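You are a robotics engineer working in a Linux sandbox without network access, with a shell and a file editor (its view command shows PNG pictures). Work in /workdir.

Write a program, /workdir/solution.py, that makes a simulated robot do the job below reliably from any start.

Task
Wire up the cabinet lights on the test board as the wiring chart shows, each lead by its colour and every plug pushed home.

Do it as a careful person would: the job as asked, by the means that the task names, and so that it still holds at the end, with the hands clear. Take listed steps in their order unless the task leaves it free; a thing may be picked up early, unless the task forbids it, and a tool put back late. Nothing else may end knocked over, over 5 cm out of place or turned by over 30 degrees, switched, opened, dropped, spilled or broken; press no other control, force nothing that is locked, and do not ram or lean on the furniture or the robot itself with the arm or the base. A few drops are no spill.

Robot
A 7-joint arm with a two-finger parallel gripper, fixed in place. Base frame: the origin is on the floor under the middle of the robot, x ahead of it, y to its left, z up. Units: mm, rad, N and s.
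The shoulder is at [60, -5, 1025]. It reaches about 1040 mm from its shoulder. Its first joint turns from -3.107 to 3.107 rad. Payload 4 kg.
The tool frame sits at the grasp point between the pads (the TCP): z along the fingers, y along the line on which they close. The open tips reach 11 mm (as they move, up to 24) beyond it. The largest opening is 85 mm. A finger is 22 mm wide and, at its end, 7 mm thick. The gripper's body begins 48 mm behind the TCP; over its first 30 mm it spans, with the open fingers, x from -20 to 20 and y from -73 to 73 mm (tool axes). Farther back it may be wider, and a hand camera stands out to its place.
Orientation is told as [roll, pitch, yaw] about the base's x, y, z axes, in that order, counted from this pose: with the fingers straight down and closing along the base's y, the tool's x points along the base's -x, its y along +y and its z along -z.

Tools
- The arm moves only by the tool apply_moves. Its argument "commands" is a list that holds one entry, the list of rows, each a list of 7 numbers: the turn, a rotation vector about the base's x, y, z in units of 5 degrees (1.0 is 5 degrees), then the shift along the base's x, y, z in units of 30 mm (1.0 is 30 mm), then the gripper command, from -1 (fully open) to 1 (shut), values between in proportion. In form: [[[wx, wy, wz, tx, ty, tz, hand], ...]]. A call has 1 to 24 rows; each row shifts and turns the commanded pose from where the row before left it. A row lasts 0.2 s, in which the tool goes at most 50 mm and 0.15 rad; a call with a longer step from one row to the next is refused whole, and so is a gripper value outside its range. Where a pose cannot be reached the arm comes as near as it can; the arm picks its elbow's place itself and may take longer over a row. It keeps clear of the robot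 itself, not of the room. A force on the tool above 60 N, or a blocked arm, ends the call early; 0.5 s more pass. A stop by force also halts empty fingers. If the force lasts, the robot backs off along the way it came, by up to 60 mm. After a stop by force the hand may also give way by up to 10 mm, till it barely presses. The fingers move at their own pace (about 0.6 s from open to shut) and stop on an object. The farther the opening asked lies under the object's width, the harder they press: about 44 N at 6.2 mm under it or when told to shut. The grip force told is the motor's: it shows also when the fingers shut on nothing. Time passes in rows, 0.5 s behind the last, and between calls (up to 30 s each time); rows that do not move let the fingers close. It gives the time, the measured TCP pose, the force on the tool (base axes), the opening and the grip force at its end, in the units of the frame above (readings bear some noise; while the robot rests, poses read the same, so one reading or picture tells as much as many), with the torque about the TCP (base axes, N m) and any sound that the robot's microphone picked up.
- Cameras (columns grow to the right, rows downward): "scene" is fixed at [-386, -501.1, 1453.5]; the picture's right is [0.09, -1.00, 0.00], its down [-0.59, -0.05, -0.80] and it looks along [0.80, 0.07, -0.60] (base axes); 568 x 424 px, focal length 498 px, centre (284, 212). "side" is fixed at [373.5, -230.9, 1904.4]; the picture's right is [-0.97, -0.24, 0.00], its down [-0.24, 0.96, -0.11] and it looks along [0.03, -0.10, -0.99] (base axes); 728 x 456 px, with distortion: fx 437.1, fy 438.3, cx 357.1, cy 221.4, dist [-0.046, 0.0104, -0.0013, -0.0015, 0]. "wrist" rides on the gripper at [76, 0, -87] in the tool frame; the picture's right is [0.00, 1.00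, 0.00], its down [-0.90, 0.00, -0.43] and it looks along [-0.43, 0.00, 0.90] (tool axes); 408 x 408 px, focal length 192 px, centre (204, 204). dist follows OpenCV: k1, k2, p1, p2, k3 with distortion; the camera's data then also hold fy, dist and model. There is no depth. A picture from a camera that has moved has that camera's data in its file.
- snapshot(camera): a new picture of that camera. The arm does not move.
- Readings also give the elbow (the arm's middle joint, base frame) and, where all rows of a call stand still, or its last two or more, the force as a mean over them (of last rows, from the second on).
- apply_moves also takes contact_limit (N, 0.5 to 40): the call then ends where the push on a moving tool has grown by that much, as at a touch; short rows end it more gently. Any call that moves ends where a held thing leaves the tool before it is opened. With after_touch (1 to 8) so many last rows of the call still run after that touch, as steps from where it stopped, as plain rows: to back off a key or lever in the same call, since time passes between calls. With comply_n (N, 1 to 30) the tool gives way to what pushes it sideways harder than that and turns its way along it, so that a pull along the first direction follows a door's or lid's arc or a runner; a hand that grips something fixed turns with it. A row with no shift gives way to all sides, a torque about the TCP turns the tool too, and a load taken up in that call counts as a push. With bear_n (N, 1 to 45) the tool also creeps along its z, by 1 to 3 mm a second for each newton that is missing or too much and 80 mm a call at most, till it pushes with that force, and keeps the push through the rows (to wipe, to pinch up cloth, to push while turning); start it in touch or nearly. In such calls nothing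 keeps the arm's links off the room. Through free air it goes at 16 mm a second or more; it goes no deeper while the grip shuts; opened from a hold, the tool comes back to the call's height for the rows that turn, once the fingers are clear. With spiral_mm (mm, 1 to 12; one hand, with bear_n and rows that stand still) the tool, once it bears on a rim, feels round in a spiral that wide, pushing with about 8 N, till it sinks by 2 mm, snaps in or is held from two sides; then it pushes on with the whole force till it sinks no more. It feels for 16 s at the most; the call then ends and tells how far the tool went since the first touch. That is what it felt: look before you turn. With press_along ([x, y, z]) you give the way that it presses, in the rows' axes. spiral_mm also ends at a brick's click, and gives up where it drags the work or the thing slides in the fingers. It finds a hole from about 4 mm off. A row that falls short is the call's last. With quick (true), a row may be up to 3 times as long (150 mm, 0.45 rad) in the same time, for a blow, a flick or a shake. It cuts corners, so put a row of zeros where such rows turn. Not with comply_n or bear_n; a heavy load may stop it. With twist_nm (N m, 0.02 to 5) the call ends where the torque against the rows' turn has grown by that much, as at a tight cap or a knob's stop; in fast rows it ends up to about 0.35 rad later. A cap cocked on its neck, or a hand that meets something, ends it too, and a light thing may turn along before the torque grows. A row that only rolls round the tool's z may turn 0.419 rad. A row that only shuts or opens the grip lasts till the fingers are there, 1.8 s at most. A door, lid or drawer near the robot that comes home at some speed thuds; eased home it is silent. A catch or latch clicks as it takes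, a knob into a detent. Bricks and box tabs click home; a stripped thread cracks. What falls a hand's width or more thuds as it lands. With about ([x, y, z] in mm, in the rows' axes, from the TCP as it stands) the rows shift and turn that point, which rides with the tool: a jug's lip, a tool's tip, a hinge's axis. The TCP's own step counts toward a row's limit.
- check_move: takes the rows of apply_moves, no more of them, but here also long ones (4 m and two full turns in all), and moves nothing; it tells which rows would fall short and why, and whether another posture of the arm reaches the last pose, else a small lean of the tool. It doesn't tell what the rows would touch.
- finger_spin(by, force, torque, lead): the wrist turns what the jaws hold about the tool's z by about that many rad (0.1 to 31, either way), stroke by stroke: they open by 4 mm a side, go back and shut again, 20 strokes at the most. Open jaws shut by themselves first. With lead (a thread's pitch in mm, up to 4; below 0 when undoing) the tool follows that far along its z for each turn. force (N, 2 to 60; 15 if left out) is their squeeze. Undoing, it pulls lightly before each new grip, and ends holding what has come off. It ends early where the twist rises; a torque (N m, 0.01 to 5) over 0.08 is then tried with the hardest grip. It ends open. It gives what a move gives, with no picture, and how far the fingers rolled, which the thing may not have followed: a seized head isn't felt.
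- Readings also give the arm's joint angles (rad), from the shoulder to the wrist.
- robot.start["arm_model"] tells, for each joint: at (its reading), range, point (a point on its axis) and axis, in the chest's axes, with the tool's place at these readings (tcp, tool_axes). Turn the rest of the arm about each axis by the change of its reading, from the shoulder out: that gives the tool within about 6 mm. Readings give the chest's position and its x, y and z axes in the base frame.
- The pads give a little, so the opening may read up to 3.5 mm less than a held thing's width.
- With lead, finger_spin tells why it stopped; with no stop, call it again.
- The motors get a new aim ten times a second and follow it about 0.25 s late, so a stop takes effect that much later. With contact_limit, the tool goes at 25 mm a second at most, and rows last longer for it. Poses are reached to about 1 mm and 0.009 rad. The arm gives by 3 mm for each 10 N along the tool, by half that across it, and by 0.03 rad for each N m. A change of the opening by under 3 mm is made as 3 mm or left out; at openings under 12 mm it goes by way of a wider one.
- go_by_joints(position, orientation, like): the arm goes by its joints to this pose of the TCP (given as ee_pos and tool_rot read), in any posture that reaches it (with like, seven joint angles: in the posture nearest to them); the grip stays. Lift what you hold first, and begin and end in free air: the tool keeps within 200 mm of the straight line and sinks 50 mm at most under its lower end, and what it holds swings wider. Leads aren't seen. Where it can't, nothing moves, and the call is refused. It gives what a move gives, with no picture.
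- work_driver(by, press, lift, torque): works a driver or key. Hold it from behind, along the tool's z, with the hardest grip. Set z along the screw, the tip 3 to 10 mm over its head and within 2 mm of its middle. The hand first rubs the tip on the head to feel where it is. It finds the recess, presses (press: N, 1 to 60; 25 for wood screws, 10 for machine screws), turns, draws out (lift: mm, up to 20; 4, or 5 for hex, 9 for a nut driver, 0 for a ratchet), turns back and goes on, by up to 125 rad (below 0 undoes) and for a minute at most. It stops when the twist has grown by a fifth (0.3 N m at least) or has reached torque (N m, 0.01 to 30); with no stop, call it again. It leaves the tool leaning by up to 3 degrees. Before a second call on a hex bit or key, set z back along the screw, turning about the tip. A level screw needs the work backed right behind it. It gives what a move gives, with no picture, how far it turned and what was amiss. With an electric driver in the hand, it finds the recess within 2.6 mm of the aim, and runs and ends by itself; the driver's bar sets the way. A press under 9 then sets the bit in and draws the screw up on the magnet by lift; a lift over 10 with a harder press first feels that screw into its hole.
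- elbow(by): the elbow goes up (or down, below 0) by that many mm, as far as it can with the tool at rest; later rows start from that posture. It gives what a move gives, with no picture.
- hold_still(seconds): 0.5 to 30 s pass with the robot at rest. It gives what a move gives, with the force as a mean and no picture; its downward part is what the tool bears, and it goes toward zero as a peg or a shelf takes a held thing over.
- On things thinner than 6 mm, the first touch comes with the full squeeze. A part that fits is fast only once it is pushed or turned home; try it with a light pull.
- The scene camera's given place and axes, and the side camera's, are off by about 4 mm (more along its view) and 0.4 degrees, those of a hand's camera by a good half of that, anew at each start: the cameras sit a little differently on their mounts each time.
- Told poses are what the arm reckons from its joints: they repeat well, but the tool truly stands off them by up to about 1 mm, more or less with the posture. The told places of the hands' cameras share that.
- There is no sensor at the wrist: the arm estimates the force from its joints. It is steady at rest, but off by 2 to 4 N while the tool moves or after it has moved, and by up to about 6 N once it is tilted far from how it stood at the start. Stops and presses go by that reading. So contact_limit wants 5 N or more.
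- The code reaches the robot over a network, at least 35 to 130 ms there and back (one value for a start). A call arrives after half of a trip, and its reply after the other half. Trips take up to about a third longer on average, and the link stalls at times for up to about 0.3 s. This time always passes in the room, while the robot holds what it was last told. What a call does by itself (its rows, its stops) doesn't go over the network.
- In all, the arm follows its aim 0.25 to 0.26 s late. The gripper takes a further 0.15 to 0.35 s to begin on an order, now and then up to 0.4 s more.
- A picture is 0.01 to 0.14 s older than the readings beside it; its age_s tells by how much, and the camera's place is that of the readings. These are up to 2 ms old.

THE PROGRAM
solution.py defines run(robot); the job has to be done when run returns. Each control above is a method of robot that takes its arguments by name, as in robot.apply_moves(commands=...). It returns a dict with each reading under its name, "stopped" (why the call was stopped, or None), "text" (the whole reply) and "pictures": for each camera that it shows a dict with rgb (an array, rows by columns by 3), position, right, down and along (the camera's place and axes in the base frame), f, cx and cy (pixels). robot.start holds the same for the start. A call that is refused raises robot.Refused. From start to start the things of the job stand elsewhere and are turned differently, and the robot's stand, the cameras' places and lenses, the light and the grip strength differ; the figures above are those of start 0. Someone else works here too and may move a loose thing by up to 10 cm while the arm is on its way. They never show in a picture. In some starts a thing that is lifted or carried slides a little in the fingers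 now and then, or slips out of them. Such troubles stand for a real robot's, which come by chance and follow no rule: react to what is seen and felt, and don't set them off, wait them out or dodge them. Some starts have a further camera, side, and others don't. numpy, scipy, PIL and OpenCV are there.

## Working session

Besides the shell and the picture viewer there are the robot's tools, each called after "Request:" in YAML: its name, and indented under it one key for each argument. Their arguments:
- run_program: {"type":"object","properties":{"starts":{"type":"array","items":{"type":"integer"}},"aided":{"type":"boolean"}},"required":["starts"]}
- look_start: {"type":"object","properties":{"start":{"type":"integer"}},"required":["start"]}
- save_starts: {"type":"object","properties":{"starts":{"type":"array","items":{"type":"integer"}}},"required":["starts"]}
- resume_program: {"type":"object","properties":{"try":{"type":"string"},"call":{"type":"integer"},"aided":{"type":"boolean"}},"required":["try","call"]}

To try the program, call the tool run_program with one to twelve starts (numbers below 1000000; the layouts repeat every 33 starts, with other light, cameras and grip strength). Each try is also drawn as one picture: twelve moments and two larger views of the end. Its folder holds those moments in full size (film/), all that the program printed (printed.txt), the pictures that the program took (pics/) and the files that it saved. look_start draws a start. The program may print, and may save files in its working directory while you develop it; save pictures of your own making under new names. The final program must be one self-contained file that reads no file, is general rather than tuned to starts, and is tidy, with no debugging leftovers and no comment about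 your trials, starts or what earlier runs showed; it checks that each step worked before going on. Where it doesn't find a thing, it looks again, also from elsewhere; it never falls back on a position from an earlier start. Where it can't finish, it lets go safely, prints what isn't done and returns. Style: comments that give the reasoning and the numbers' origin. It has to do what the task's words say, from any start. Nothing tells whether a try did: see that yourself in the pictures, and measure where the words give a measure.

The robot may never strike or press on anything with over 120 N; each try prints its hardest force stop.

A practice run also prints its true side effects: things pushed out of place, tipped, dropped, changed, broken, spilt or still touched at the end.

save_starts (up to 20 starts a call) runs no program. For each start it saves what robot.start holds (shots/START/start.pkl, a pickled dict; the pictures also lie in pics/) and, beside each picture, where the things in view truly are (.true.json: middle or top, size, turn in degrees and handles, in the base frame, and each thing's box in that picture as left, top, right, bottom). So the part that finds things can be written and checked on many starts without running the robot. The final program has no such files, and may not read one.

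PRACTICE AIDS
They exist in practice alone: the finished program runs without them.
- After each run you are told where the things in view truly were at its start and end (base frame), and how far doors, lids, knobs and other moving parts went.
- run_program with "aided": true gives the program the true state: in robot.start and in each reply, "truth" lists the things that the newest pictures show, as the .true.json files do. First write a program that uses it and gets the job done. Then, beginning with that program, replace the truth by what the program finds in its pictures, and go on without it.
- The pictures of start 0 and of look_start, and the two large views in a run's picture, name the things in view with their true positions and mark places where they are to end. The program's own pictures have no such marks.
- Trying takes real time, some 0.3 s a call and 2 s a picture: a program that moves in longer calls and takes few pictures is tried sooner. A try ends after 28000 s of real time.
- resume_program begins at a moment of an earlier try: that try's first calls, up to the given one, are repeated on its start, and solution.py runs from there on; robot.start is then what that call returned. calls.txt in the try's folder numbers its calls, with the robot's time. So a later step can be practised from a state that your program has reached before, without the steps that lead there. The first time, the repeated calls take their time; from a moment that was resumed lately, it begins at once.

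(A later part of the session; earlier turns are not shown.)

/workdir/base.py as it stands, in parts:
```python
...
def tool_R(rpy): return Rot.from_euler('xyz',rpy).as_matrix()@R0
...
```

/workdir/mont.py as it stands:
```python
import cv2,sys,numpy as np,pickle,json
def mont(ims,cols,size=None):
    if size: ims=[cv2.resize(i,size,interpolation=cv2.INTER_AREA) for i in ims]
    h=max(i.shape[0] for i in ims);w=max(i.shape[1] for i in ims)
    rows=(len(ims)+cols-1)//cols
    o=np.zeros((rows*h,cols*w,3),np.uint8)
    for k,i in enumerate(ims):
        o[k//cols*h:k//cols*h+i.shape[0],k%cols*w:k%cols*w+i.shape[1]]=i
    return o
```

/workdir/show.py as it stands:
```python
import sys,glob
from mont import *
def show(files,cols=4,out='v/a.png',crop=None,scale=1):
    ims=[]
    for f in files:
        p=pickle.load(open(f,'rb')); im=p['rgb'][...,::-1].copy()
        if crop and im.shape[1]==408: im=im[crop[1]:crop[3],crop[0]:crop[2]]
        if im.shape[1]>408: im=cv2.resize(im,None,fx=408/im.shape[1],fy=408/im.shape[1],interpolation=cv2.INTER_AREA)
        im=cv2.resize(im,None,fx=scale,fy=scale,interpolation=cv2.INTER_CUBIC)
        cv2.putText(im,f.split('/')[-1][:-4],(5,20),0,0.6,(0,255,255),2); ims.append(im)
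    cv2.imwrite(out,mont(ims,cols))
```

Request:
run_program:
  starts: [13,18]
  aided: true

```text
start 13: the program ran to its end; ended at 221 s after 174 calls; force stops 0; side effects: none; picture: runs/009_start13/film.png
truly, at the start (base frame, mm): black lead middle [504.0, 419.0, 763.0]; black plug middle [606.0, 448.0, 767.0], turned -90.0 degrees; black plug middle [606.0, 392.0, 767.0], turned -90.0 degrees; red lead middle [504.0, 329.0, 763.0]; red plug middle [606.0, 358.0, 767.0], turned -90.0 degrees; red plug middle [606.0, 302.0, 767.0], turned -90.0 degrees; blue lead middle [505.0, -411.0, 763.0]; blue plug middle [607.0, -382.0, 767.0], turned -90.0 degrees; blue plug middle [607.0, -438.0, 767.0], turned -90.0 degrees; yellow lead middle [505.0, -321.0, 763.0]; yellow plug middle [607.0, -292.0, 767.0], turned -90.0 degrees; yellow plug middle [607.0, -348.0, 767.0], turned -90.0 degrees; light test board middle [535.0, 5.0, 772.0], turned -90.0 degrees; wiring chart middle [796.0, -45.0, 877.0], turned -92.0 degrees
truly, at the end (base frame, mm): black lead middle [414.0, 174.0, 764.0]; black plug middle [504.0, 124.0, 781.0], turned -90.0 degrees; black plug middle [504.0, 220.0, 780.0], turned -90.0 degrees; red lead middle [411.0, 54.0, 763.0]; red plug middle [504.0, 17.0, 780.0], turned -90.0 degrees; red plug middle [504.0, 85.0, 781.0], turned -90.0 degrees; blue lead middle [443.0, -325.0, 765.0]; blue plug middle [504.0, -232.0, 781.0], turned -90.0 degrees; blue plug middle [561.0, -406.0, 767.0], turned -114.0 degrees; yellow lead middle [412.0, -100.0, 764.0]; yellow plug middle [504.0, -141.0, 781.0], turned -90.0 degrees; yellow plug middle [504.0, -60.0, 781.0], turned -89.0 degrees; light test board middle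 [537.0, 5.0, 772.0], turned -90.0 degrees; wiring chart middle [796.0, -45.0, 877.0], turned -92.0 degrees
995, 0.634, 0.986, 2.599, -1.285, 0.147] stop 
snap 50 black_over
PLUG black 1 [-426.    5.    6.] 34 90 lean 0
t 193.9 p [537.7, 431.0, 816.5] [0.002, -0.022, 0.592] F [1.7, 1.0, 0.7] w 28.0 0.0 q [0.986, 1.037, 0.621, 1.031, 2.574, -1.203, 0.168] stop 
snap 51 black_over
PLUG black 1 [-426.    5.    6.] 34 90 lean 0
t 195.9 p [538.4, 430.2, 785.9] [0.0, -0.021, 0.592] F [0.4, 0.5, -0.1] w 28.0 0.0 q [0.984, 1.077, 0.611, 1.052, 2.555, -1.148, 0.18] stop 
t 197.9 p [538.4, 430.2, 785.8] [0.0, -0.021, 0.592] F [0.3, 0.6, -0.2] w 12.0 27.5 q [0.984, 1.077, 0.611, 1.052, 2.555, -1.148, 0.18] stop 
snap 52 black_shut
t 198.9 p [537.4, 430.5, 825.4] [0.0, -0.021, 0.592] F [0.4, 0.1, -1.3] w 12.0 27.5 q [0.99, 1.026, 0.632, 1.025, 2.574, -1.222, 0.166] stop 
t 200.5 p [513.6, 432.1, 826.1] [0.002, -0.021, 0.002] F [1.9, 1.0, -0.4] w 12.0 27.8 q [1.091, 1.023, 0.761, 1.108, 2.477, -1.223, -0.38] stop 
t 201.6 p [463.1, 402.3, 826.5] [0.003, -0.023, 0.004] F [-0.4, 0.5, 0.4] w 12.0 27.2 q [1.19, 0.913, 0.773, 1.382, 2.482, -1.091, -0.318] stop 
t 204.3 p [463.0, 124.2, 825.4] [0.002, -0.021, 0.002] F [0.1, 1.3, -0.9] w 12.0 28.1 q [0.819, 0.653, 0.763, 1.941, 2.506, -0.782, 0.305] stop 
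t 206.3 p [481.8, 125.5, 800.7] [0.002, -0.021, 0.003] F [0.3, -0.6, 0.3] w 12.0 28.0 q [0.766, 0.724, 0.717, 1.897, 2.459, -0.759, 0.339] stop 
t 207.2 p [481.2, 124.9, 800.3] [0.002, -0.021, 0.003] F [0.3, -0.6, 0.3] w 12.0 28.1 q [0.766, 0.724, 0.717, 1.901, 2.457, -0.756, 0.34] stop 
snap 53 black_pre
t 211.5 p [502.7, 123.5, 799.9] [0.0, 0.007, 0.0] F [-22.2, -3.5, 4.5] w 12.0 27.9 q [0.728, 0.771, 0.719, 1.799, 2.475, -0.84, 0.321] stop 
t 212.4 p [502.7, 123.5, 799.9] [0.0, 0.007, 0.0] F [-22.3, -3.3, 4.7] w 12.0 28.1 q [0.728, 0.771, 0.719, 1.799, 2.475, -0.84, 0.321] stop 
snap 54 black_in
t 214.8 p [502.6, 123.5, 799.9] [0.0, 0.005, 0.0] F [-0.4, 0.3, -1.7] w 28.0 0.0 q [0.728, 0.77, 0.719, 1.801, 2.475, -0.836, 0.321] stop 
t 216.6 p [510.6, 125.3, 870.0] [0.0, -0.019, 0.0] F [0.8, 1.2, -0.6] w 28.0 0.1 q [0.787, 0.66, 0.806, 1.737, 2.578, -0.972, 0.236] stop 
snap 55 black_up
snap 56 black_up
NOW black [-119.1  -30.3   20. ] 0 89
NOW black [-215.1  -30.2   19. ] 0 93
t 217.8 p [546.8, 155.8, 930.7] [-0.002, -0.019, 0.0] F [1.5, 0.9, 0.5] w 28.0 0.0 q [0.799, 0.665, 0.836, 1.492, 2.63, -1.194, 0.112] stop 
snap 57 end
t 220.3 p [548.1, -144.0, 930.8] [0.002, -0.018, 0.0] F [1.3, 1.9, -0.9] w 28.0 0.0 q [0.185, 0.653, 0.812, 1.499, 2.635, -1.19, 0.709] stop 
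snap 58 end

start 18: the program ran to its end; ended at 195 s after 174 calls; force stops 0; side effects: none; picture: runs/009_start18/film.png
truly, at the start (base frame, mm): black lead middle [688.0, -151.0, 763.0]; black plug middle [783.0, -196.0, 767.0], turned -131.0 degrees; black plug middle [747.0, -238.0, 767.0], turned -131.0 degrees; red lead middle [629.0, -219.0, 763.0]; red plug middle [725.0, -264.0, 767.0], turned -131.0 degrees; red plug middle [688.0, -307.0, 767.0], turned -131.0 degrees; blue lead middle [146.0, -779.0, 763.0]; blue plug middle [242.0, -825.0, 767.0], turned -131.0 degrees; blue plug middle [205.0, -867.0, 767.0], turned -131.0 degrees; yellow lead middle [205.0, -711.0, 763.0]; yellow plug middle [300.0, -756.0, 767.0], turned -131.0 degrees; yellow plug middle [264.0, -799.0, 767.0], turned -131.0 degrees; light test board middle [440.0, -485.0, 772.0], turned -131.0 degrees
truly, at the end (base frame, mm): black lead middle [452.0, -270.0, 761.0]; black plug middle [556.0, -301.0, 781.0], turned -131.0 degrees; black plug middle [493.0, -373.0, 781.0], turned -131.0 degrees; red lead middle [371.0, -362.0, 761.0]; red plug middle [468.0, -402.0, 781.0], turned -131.0 degrees; red plug middle [423.0, -454.0, 781.0], turned -131.0 degrees; blue lead middle [264.0, -506.0, 767.0]; blue plug middle [398.0, -483.0, 781.0], turned -131.0 degrees; blue plug middle [261.0, -642.0, 781.0], turned -131.0 degrees; yellow lead middle [270.0, -480.0, 761.0]; yellow plug middle [373.0, -512.0, 781.0], turned -131.0 degrees; yellow plug middle [320.0, -574.0, 781.0], turned -131.0 degrees; light test board middle [441.0, -485.0, 772.0], turned -131.0 degrees; wiring chart middle [620.0, -647.0, 877.0], turned -134.0 degrees
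truly, parts that move: laser bracket slides from 0 (shut) to 160 (open) mm: -0 at the start, -0 to -0 on the way, -0 at the end; laser pole crank turns from 0 (shut) to 2880 (open) degrees: -0 at the start, -0 to -0 on the way, -0 at the end
 p [574.7, -222.3, 815.0] [0.003, -0.011, -0.292] F [-0.3, 1.1, 1.0] w 28.1 0.0 q [-0.023, 0.909, 0.737, 1.417, 2.482, -1.059, 0.597] stop 
snap 51 black_over
PLUG black 1 [-286.  -68.    6.] 24 90 lean 0
t 175.6 p [574.4, -222.2, 785.2] [0.003, -0.011, -0.292] F [-1.0, 0.2, 2.5] w 28.1 0.1 q [-0.031, 0.951, 0.712, 1.438, 2.45, -1.002, 0.62] stop 
t 177.5 p [574.3, -222.2, 785.3] [0.003, -0.011, -0.292] F [0.8, -0.6, 2.8] w 12.0 32.9 q [-0.031, 0.951, 0.712, 1.438, 2.45, -1.002, 0.62] stop 
snap 52 black_shut
t 178.3 p [574.5, -221.9, 825.8] [0.003, -0.011, -0.292] F [-1.2, 0.9, 0.0] w 12.0 32.6 q [-0.017, 0.894, 0.745, 1.412, 2.491, -1.08, 0.59] stop 
t 179.7 p [576.2, -221.3, 824.6] [0.001, -0.011, -0.703] F [-1.4, 0.9, -0.2] w 12.0 33.2 q [0.03, 0.927, 0.841, 1.41, 2.416, -1.115, 0.223] stop 
t 180.8 p [555.2, -243.8, 824.9] [0.001, -0.011, -0.701] F [-0.2, 0.9, 0.8] w 12.0 32.8 q [-0.012, 0.909, 0.84, 1.45, 2.419, -1.094, 0.288] stop 
t 181.7 p [528.3, -274.4, 824.7] [0.005, -0.011, -0.702] F [0.3, 3.1, -0.6] w 12.0 33.0 q [-0.08, 0.892, 0.836, 1.489, 2.421, -1.073, 0.374] stop 
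t 182.9 p [542.4, -286.7, 798.5] [0.002, -0.011, -0.701] F [-1.6, 1.4, 1.9] w 12.0 33.0 q [-0.115, 0.96, 0.81, 1.431, 2.391, -1.061, 0.374] stop 
t 183.6 p [542.2, -286.5, 798.7] [0.002, -0.011, -0.701] F [-1.6, 1.6, 2.0] w 12.0 32.6 q [-0.113, 0.958, 0.81, 1.433, 2.391, -1.061, 0.374] stop 
snap 53 black_pre
t 187.5 p [555.3, -300.3, 798.7] [-0.003, 0.0, -0.709] F [-2.8, -1.2, 0.4] w 12.0 32.4 q [-0.145, 0.998, 0.813, 1.335, 2.4, -1.119, 0.337] stop stopped in row 16: the force on the tool changed by as much 
t 188.3 p [555.1, -300.2, 798.6] [0.002, -0.007, -0.71] F [-2.3, -1.2, 0.2] w 12.0 32.0 q [-0.143, 0.993, 0.812, 1.347, 2.393, -1.107, 0.342] stop 
snap 54 black_in
t 190.1 p [556.4, -299.3, 798.9] [0.002, -0.007, -0.702] F [-1.9, -0.3, -0.8] w 28.1 0.1 q [-0.141, 0.993, 0.81, 1.346, 2.395, -1.107, 0.347] stop 
t 191.1 p [553.4, -294.7, 868.5] [0.002, -0.01, -0.702] F [-0.7, -0.4, 1.3] w 28.1 0.0 q [-0.117, 0.894, 0.86, 1.309, 2.461, -1.227, 0.304] stop 
snap 55 black_up
snap 56 black_up
NOW black [-214.9  -31.7   20. ] 0 91
NOW black [-119.3  -32.4   20. ] 0 90
t 192.4 p [538.6, -369.3, 930.6] [0.004, -0.01, -0.702] F [1.1, -0.1, -0.6] w 28.1 0.0 q [-0.293, 0.888, 0.871, 1.07, 2.492, -1.428, 0.337] stop 
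snap 57 end
t 194.6 p [343.3, -596.5, 930.8] [0.007, -0.012, -0.707] F [0.2, 0.2, 0.7] w 28.1 0.0 q [-0.894, 1.023, 0.831, 0.717, 2.445, -1.58, 0.693] stop 
snap 58 end
```

```bash
cd /workdir; for s in 13 18; do echo == $s; sed 's/q \[[^]]*\]//' runs/009_start$s/printed.txt | grep -E -B2 '_in$|^NOW|^PLUG' | grep -E '^(NOW|PLUG)|F \[-?[0-9]{2}|stopped' | uniq | cut -c1-130; done; python3 -c "
from show import *
f=sorted(glob.glob('runs/009_start18/*.pkl'))
show([x for x in f if '_up' in x][1::2]+f[-2:]+sorted(glob.glob('runs/009_start13/*end.pkl')),4)
show([x for x in f if '_pre' in x or '_shut' in x],4,out='v/b.png')"
```

```text
== 13
PLUG yellow 0 [297.  72.   6.] 0 90 lean 0
t 34.1 p [499.9, -141.4, 799.7] [0.002, 0.01, -0.002] F [0.4, 0.5, -1.0] w 12.0 27.7  stop stopped in row 18: the force on the too
NOW yellow [146.9 -32.7  20. ] 0 90
NOW yellow [325.9  24.1   6. ] -25 90
PLUG yellow 1 [326.  24.   6.] -25 90 lean 0
t 59.0 p [500.5, -59.4, 801.0] [-0.004, 0.005, 0.0] F [-2.6, -0.7, -0.2] w 12.0 28.2  stop stopped in row 18: the force on the too
NOW yellow [146.9 -32.7  20. ] 0 90
NOW yellow [ 63.9 -32.6  20. ] 0 90
PLUG blue 0 [387.  72.   6.] 0 90 lean 0
t 84.1 p [501.0, -231.4, 801.2] [0.001, 0.011, 0.0] F [-23.0, -1.5, 5.4] w 12.0 28.0  stop 
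t 84.9 p [501.0, -231.4, 801.2] [0.003, 0.011, 0.0] F [-23.1, -1.5, 5.4] w 12.0 28.4  stop 
NOW blue [236.9 -30.8  20. ] 0 89
NOW blue [415.9  23.9   6. ] -26 90
PLUG blue 1 [416.  24.   6.] -26 90 lean 0
t 111.2 p [505.4, -10.3, 810.4] [0.002, 0.009, 0.0] F [-0.2, -0.4, -0.1] w 0.0 22.3  stop stopped in row 14: the force on the tool
NOW blue [236.9 -30.8  20. ] 0 89
NOW blue [410.9  25.9   6. ] -23 90
PLUG red 0 [-297.   73.    6.] 0 90 lean 0
t 136.0 p [501.5, 85.2, 799.8] [0.0, 0.0, 0.003] F [-1.9, 3.2, 0.8] w 12.0 28.3  stop stopped in row 18: the force on the tool cha
NOW red [-296.1  -19.1    6. ] 40 90
NOW red [-80.1 -31.4  20. ] 0 90
PLUG red 1 [-296.  -19.    6.] 40 90 lean 0
t 162.6 p [501.9, 16.2, 800.1] [0.0, 0.005, 0.004] F [-2.5, 2.2, 2.2] w 12.0 28.0  stop stopped in row 18: the force on the tool c
NOW red [-11.1 -31.5  19. ] 0 92
NOW red [-80.1 -31.4  20. ] 0 90
PLUG black 0 [-387.   72.    6.] 0 90 lean 0
t 186.5 p [501.8, 219.4, 799.6] [-0.005, 0.0, 0.002] F [-1.3, -1.3, 3.7] w 12.0 28.1  stop stopped in row 18: the force on the too
NOW black [-426.1    5.1    6. ] 34 90
NOW black [-214.1  -32.2   19. ] 0 93
PLUG black 1 [-426.    5.    6.] 34 90 lean 0
t 211.5 p [502.7, 123.5, 799.9] [0.0, 0.007, 0.0] F [-22.2, -3.5, 4.5] w 12.0 27.9  stop 
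t 212.4 p [502.7, 123.5, 799.9] [0.0, 0.007, 0.0] F [-22.3, -3.3, 4.7] w 12.0 28.1  stop 
NOW black [-119.1  -30.3   20. ] 0 89
NOW black [-215.1  -30.2   19. ] 0 93
== 18
PLUG yellow 0 [297.  71.   6.] 0 90 lean 19
t 32.4 p [365.4, -505.1, 803.0] [0.001, -0.316, -0.716] F [-1.6, 2.6, 0.3] w 12.0 32.8  stop stopped in row 18: the force on the t
NOW yellow [ 63.6 -33.2  20. ] 0 90
NOW yellow [236.  -60.2   6. ] -30 90
PLUG yellow 1 [236. -60.   6.] -30 90 lean 0
t 53.9 p [318.3, -572.8, 800.4] [0.0, -0.002, -0.714] F [-4.4, 1.8, 1.1] w 12.0 32.9  stop stopped in row 17: the force on the too
NOW yellow [ 63.6 -33.2  20. ] 0 90
NOW yellow [146.6 -33.   20. ] 0 90
PLUG blue 0 [387.  73.   6.] 0 90 lean 33
PLUG blue 0 [387.  73.   6.] 0 90 lean 32
t 76.5 p [389.2, -475.4, 802.2] [-0.002, -0.557, -0.711] F [-2.1, 0.4, 1.2] w 12.0 33.2  stop stopped in row 17: the force on the 
NOW blue [ 26.1 -32.6  20. ] 0 91
NOW blue [255.1 -80.8   6. ] 311 90
PLUG blue 1 [255. -81.   6.] 311 90 lean 0
t 98.8 p [258.2, -639.7, 800.2] [0.005, 0.01, -0.716] F [-2.5, 3.6, 0.5] w 12.0 32.2  stop stopped in row 17: the force on the too
NOW blue [ 26.1 -32.6  20. ] 0 91
NOW blue [236.  -32.6  20. ] 0 90
PLUG red 0 [-297.   72.    6.] 0 90 lean 0
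t 124.1 p [422.2, -453.8, 799.3] [0.004, 0.008, -0.714] F [-3.3, 2.2, 1.5] w 12.0 32.9  stop stopped in row 18: the force on the t
NOW red [-208.6  -71.2    6. ] 39 90
NOW red [-12.2 -32.6  20. ] 0 90
PLUG red 1 [-209.  -71.    6.] 39 90 lean 0
t 145.3 p [466.8, -400.7, 799.6] [-0.005, 0.004, -0.714] F [-2.4, 2.7, 0.6] w 12.0 32.6  stop stopped in row 17: the force on the 
NOW red [-81.  -32.4  20. ] 0 91
NOW red [-12.2 -32.6  20. ] 0 90
PLUG black 0 [-387.   72.    6.] 0 90 lean 4
t 167.6 p [490.5, -371.1, 800.6] [0.0, -0.07, -0.712] F [-5.6, 2.1, 2.6] w 12.0 32.6  stop stopped in row 16: the force on the too
NOW black [-286.4  -68.2    6. ] 24 90
NOW black [-118.6  -33.2   20. ] 0 90
PLUG black 1 [-286.  -68.    6.] 24 90 lean 0
t 187.5 p [555.3, -300.3, 798.7] [-0.003, 0.0, -0.709] F [-2.8, -1.2, 0.4] w 12.0 32.4  stop stopped in row 16: the force on the t
NOW black [-214.9  -31.7   20. ] 0 91
NOW black [-119.3  -32.4   20. ] 0 90
```

View /workdir/v/a.png

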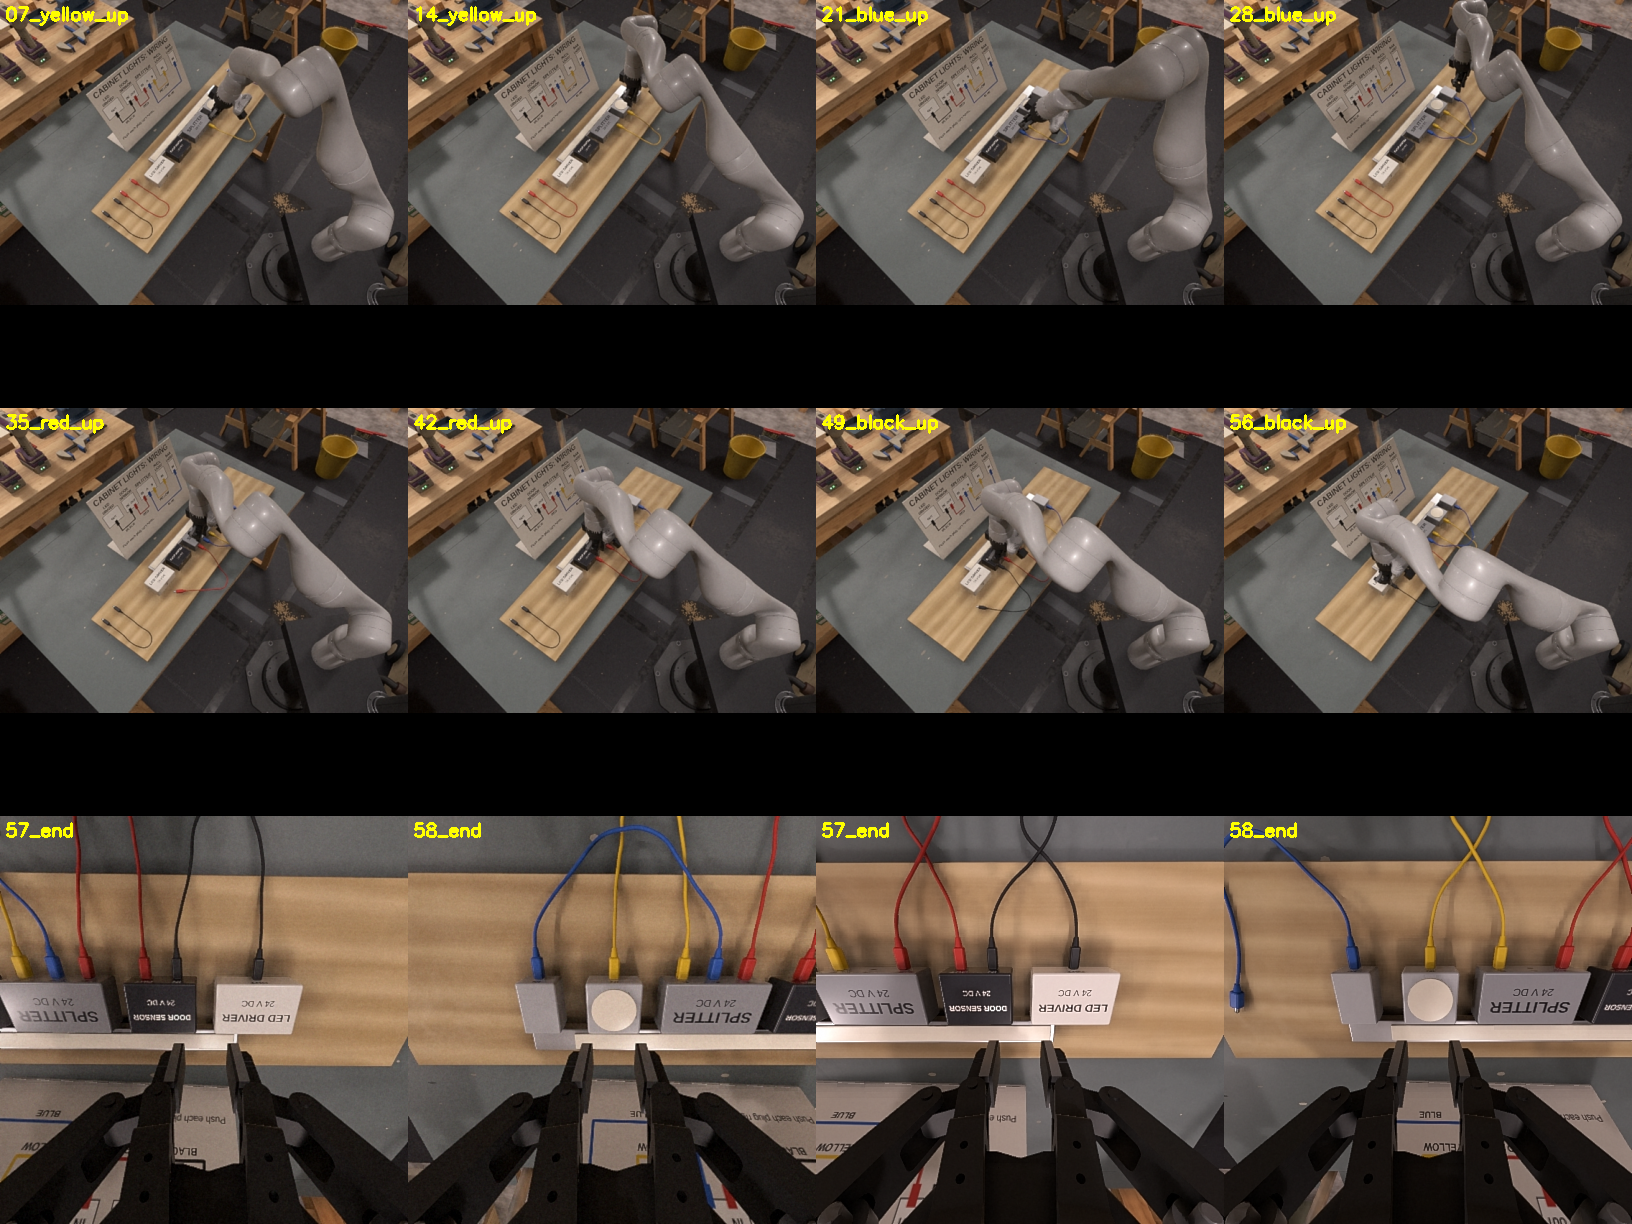

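View /workdir/v/b.png

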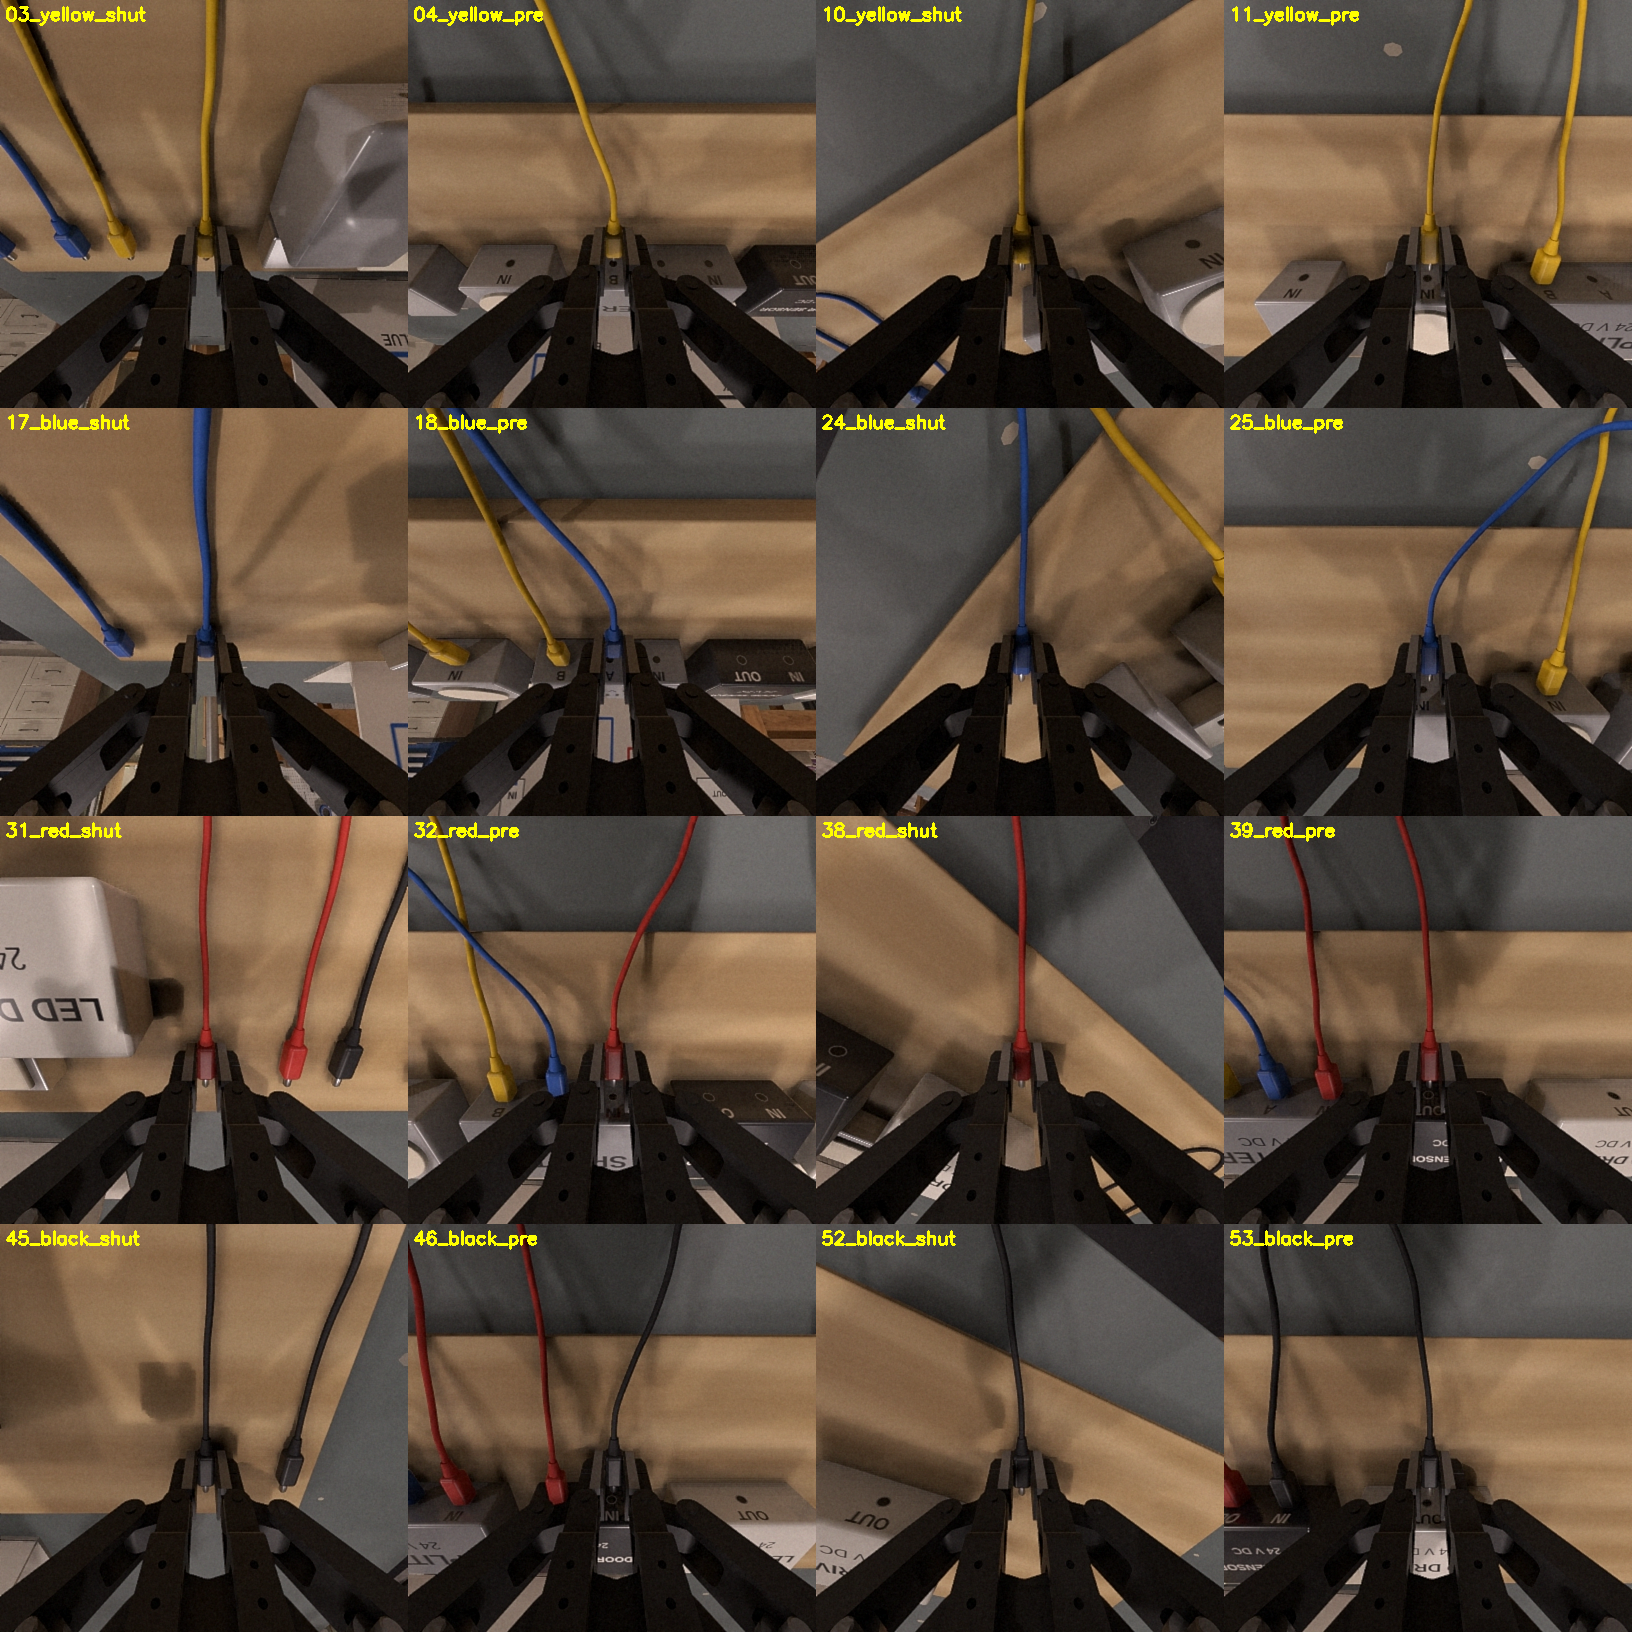

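```bash
cd /workdir; sed 's/q \[[^]]*\]//' runs/009_start13/printed.txt | grep -A22 'snap 21' | cut -c1-190; grep -n -i -E 'slip|left|drop|thud' runs/009_start*/calls.txt runs/009_start*/printed.txt | head;  python3 -c "
from show import *
f=sorted(glob.glob('runs/009_start13/*.pkl'))
show(f[21:25],4)"
```

```text
snap 21 blue_up
NOW blue [236.9 -30.8  20. ] 0 89
NOW blue [415.9  23.9   6. ] -26 90
t 91.2 p [573.0, -405.4, 857.5] [0.003, -0.014, -0.447] F [0.0, 0.0, -0.1] w 28.0 0.0  stop 
snap 22 blue_over
PLUG blue 1 [416.  24.   6.] -26 90 lean 0
t 92.9 p [572.4, -406.3, 816.6] [0.005, -0.014, -0.447] F [-0.4, 0.5, 0.7] w 28.0 0.1  stop 
snap 23 blue_over
PLUG blue 1 [416.  24.   6.] -26 90 lean 0
t 95.0 p [572.1, -407.5, 796.6] [0.002, -0.012, -0.447] F [-0.6, 0.8, 2.2] w 28.0 0.9  stop stopped in row 1: the force on the tool changed by as much a
t 97.3 p [572.7, -407.1, 797.1] [0.002, -0.012, -0.447] F [0.1, -1.4, 3.1] w 0.0 18.1  stop 
snap 24 blue_shut
t 98.2 p [572.4, -405.5, 835.3] [0.003, -0.012, -0.447] F [0.9, -0.4, -1.1] w 0.0 21.6  stop 
t 99.8 p [525.9, -399.8, 836.3] [-0.002, -0.005, 0.007] F [-0.6, 1.1, -0.9] w 0.0 21.7  stop 
t 101.0 p [476.4, -370.1, 836.9] [-0.003, -0.005, 0.005] F [0.3, 0.6, -1.2] w 0.0 22.6  stop 
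t 104.8 p [477.1, -10.8, 836.7] [-0.002, -0.004, 0.003] F [0.5, -1.1, 0.3] w 0.0 22.2  stop 
t 106.8 p [494.1, -10.0, 811.0] [-0.002, -0.004, 0.003] F [0.8, 0.9, -0.3] w 0.0 22.2  stop 
t 107.6 p [494.1, -10.2, 810.8] [-0.002, -0.004, 0.003] F [0.9, 0.9, -0.3] w 0.0 22.4  stop 
snap 25 blue_pre
t 111.2 p [505.4, -10.3, 810.4] [0.002, 0.009, 0.0] F [-0.2, -0.4, -0.1] w 0.0 22.3  stop stopped in row 14: the force on the tool changed by as much 
t 112.1 p [505.2, -10.2, 810.6] [0.002, -0.004, 0.0] F [-0.2, -0.4, -0.4] w 0.0 21.9  stop 
snap 26 blue_in
t 114.3 p [505.2, -10.7, 810.4] [0.0, -0.002, 0.002] F [-2.5, -1.1, 0.2] w 27.6 0.1  stop 
```

View /workdir/v/a.png

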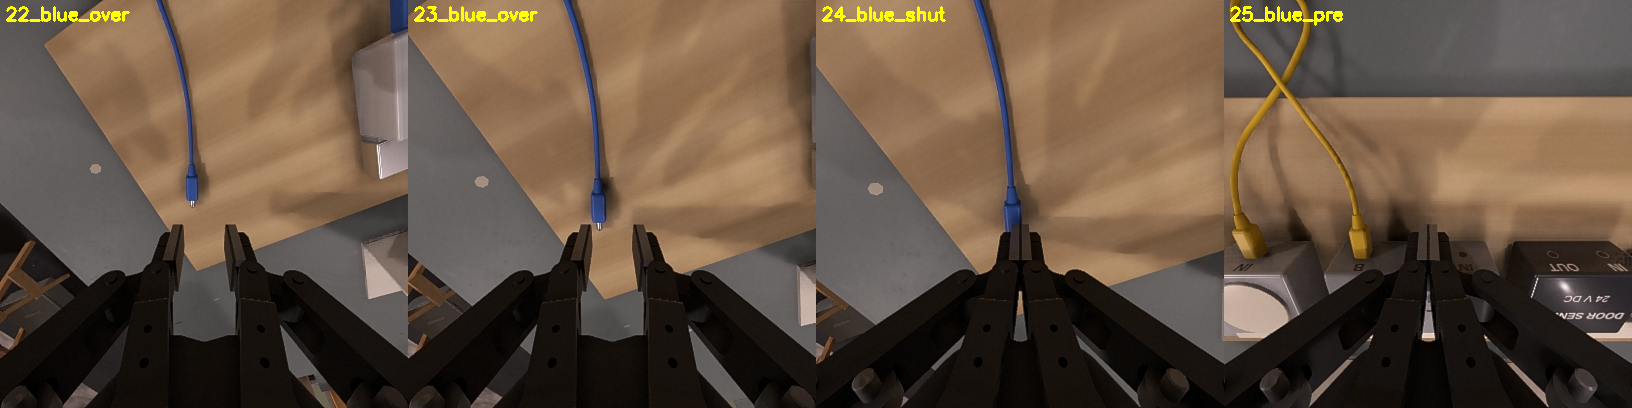

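```bash
cd /workdir; cat > data.py <<'E'
import pickle,json,glob,math,numpy as np,cv2
def start(s):
    st=pickle.load(open(f'shots/{s}/start.pkl','rb')); th={}
    for c in st['pictures']:
        for x in json.load(open(f'shots/{s}/pics/000_{c}.true.json'))['things']: th[(x['name'],tuple(x['centre']))]=x
    P={}
    for t in th.values():
        if 'plug' in t['name']: P.setdefault(t['name'].split()[0],[]).append(np.array(t['centre']))
    L=np.mean(P['black']+P['red'],0); Rr=np.mean(P['blue']+P['yellow'],0)
    u=(Rr-L)/np.linalg.norm(Rr-L); v=np.array([-u[1],u[0],0]); C=(L+Rr)/2-72*v; C[2]=761
    return st,np.r_[C,math.atan2(u[1],u[0])],P
E
python3 - <<'E'
from data import *
from base import *
def pr(p,X):
    q=(X-p['position'])@np.array([p['right'],p['down'],p['along']]).T
    return q[...,:2]/q[...,2:]*p['f']+[p['cx']-.5,p['cy']-.5]
for s in range(0,33):
    st,b,P=start(s); p=st['pictures']['wrist']
    R=tool_R(st['tool_rot']); 
    u=np.array([math.cos(b[3]),math.sin(b[3]),0]); v=np.array([-u[1],u[0],0])
    o=f"{s} {(R.T@(p['position']-st['ee_pos'])).round(0)} "
    for c in ('wrist','scene'):
        p=st['pictures'][c]
        def col(X):
            px=pr(p,np.array(X)).round().astype(int); h,w=p['rgb'].shape[:2]
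            ok=(px[:,0]>=0)&(px[:,0]<w)&(px[:,1]>=0)&(px[:,1]<(230 if c=='wrist' else h))
            if not ok.any(): return '     --       '
            m=np.median(p['rgb'][px[ok,1],px[ok,0]],0)+1.
            return '%3d %5.2f %5.2f|'%(m[0],np.log(m[1]/m[0]),np.log(m[2]/m[0]))
        o+=c[0]+' W'+col([b[:3]+u*a-v*90 for a in range(-250,250,10)])+' T'+col([b[:3]+u*a-v*145-[0,0,21] for a in range(-250,250,10)])+' Y'+col(P['yellow'])+' K'+col(P['black'])
    if s%2==0: print(o)
    else: print(s,(R.T@(st['pictures']['wrist']['position']-st['ee_pos'])).round(0),end=' ; ') if False else None
for s in range(33):
    st,b,P=start(s); print([(c,p['rgb'].shape[:2],round(p['f']),'dist' in p) for c,p in st['pictures'].items()]) if s<8 else None
E
```

```text
0 [ 75.   0. -87.] w W231 -0.27 -0.59| T111 -0.07 -0.11| Y     --        K     --       s W174 -0.26 -0.60| T 58 -0.04 -0.11| Y189 -0.30 -1.40| K102 -0.27 -0.57|
2 [ 76.   0. -87.] w W180 -0.27 -0.62| T 93 -0.06 -0.09| Y     --        K     --       s W160 -0.17 -0.46| T 82  0.06  0.07| Y149 -0.25 -1.49| K147 -0.19 -0.47|
4 [ 76.  -0. -87.] w W204 -0.24 -0.53| T 99 -0.04 -0.07| Y235 -0.29 -1.47| K     --       s W175 -0.18 -0.43| T 85  0.02  0.06| Y226 -0.16 -0.55| K 56 -0.09 -0.07|
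6 [ 76.  -0. -87.] w W192 -0.24 -0.60| T 99 -0.02 -0.07| Y     --        K     --       s W191 -0.23 -0.53| T116 -0.03 -0.04| Y120 -0.15 -0.25| K147 -0.25 -0.54|
8 [ 76.   0. -87.] w W148 -0.19 -0.49| T 80  0.04  0.05| Y     --        K     --       s W198 -0.24 -0.55| T 98 -0.05 -0.07| Y199 -0.25 -0.74| K 68 -0.19 -0.24|
10 [ 76.   0. -87.] w W170 -0.26 -0.57| T 87 -0.06 -0.08| Y105 -0.41 -2.64| K     --       s W177 -0.26 -0.60| T 87 -0.05 -0.08| Y104 -0.31 -0.72| K139 -0.27 -0.56|
12 [ 76.  -0. -87.] w W180 -0.24 -0.54| T 90 -0.03 -0.03| Y     --        K     --       s W167 -0.25 -0.59| T 87 -0.03 -0.05| Y198 -0.25 -1.15| K103 -0.25 -0.53|
14 [ 76.   0. -87.] w W175 -0.22 -0.55| T 89 -0.02 -0.05| Y     --        K     --       s W156 -0.28 -0.65| T 72 -0.06 -0.11| Y220 -0.29 -1.32| K 69 -0.13 -0.20|
16 [ 76.  -0. -87.] w W188 -0.23 -0.52| T 89 -0.03 -0.06| Y198 -0.26 -1.09| K     --       s W168 -0.26 -0.58| T 89 -0.04 -0.08| Y153 -0.17 -0.33| K 42 -0.44 -0.88|
18 [ 76.  -0. -87.] w W179 -0.22 -0.52| T 85 -0.02 -0.06| Y183 -0.28 -1.60| K     --       s W178 -0.20 -0.52| T 75  0.01 -0.03| Y 94 -0.35 -1.07| K 91 -0.23 -0.52|
20 [ 76.   0. -87.] w W181 -0.20 -0.47| T103  0.02  0.03| Y     --        K     --       s W184 -0.21 -0.50| T 81  0.00  0.01| Y220 -0.20 -0.85| K172 -0.13 -0.26|
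22 [ 76.  -0. -87.] w W210 -0.21 -0.52| T 99 -0.01 -0.05| Y236 -0.26 -1.32| K     --       s W165 -0.22 -0.52| T 92 -0.03 -0.03| Y128 -0.19 -0.45| K 20 -0.46 -1.01|
24 [ 76.   0. -87.] w W166 -0.22 -0.52| T 75 -0.03  0.00| Y     --        K 59 -0.13 -0.09|s W203 -0.24 -0.57| T101 -0.03 -0.06| Y144 -0.31 -0.84| K157 -0.17 -0.36|
26 [ 75.   0. -87.] w W160 -0.22 -0.54| T 79 -0.03 -0.05| Y     --        K     --       s W182 -0.19 -0.43| T162 -0.07 -0.06| Y124 -0.23 -0.47| K148 -0.22 -0.48|
28 [ 76.   0. -87.] w W184 -0.21 -0.47| T 98 -0.01  0.01| Y212 -0.24 -1.15| K     --       s W181 -0.26 -0.56| T 82 -0.06 -0.06| Y203 -0.31 -1.52| K 88 -0.18 -0.30|
30 [ 76.   0. -87.] w W179 -0.25 -0.58| T108 -0.05 -0.07| Y     --        K     --       s W159 -0.21 -0.52| T 91  0.00 -0.01| Y 83 -0.33 -1.25| K 52 -0.08 -0.07|
32 [ 75.   0. -87.] w W181 -0.22 -0.53| T 97  0.00 -0.02| Y207 -0.25 -1.21| K     --       s W192 -0.25 -0.56| T109 -0.03 -0.05| Y 64 -0.42 -1.67| K 50 -0.14 -0.16|
[('scene', (424, 568), 498, False), ('wrist', (408, 408), 192, False), ('side', (456, 728), 437, True)]
[('scene', (424, 568), 521, False), ('wrist', (408, 408), 192, False), ('side', (456, 728), 548, True)]
[('scene', (424, 568), 546, False), ('wrist', (408, 408), 192, False), ('side', (456, 728), 448, True)]
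[('scene', (424, 568), 533, False), ('wrist', (408, 408), 192, False), ('side', (456, 728), 501, True)]
[('scene', (424, 568), 582, False), ('wrist', (408, 408), 192, False), ('side', (456, 728), 450, True)]
[('scene', (424, 568), 368, False), ('wrist', (408, 408), 192, False), ('side', (456, 728), 588, True)]
[('scene', (424, 568), 496, False), ('wrist', (408, 408), 192, False), ('side', (456, 728), 553, True)]
[('scene', (424, 568), 469, False), ('wrist', (408, 408), 192, False), ('side', (456, 728), 496, True)]
```

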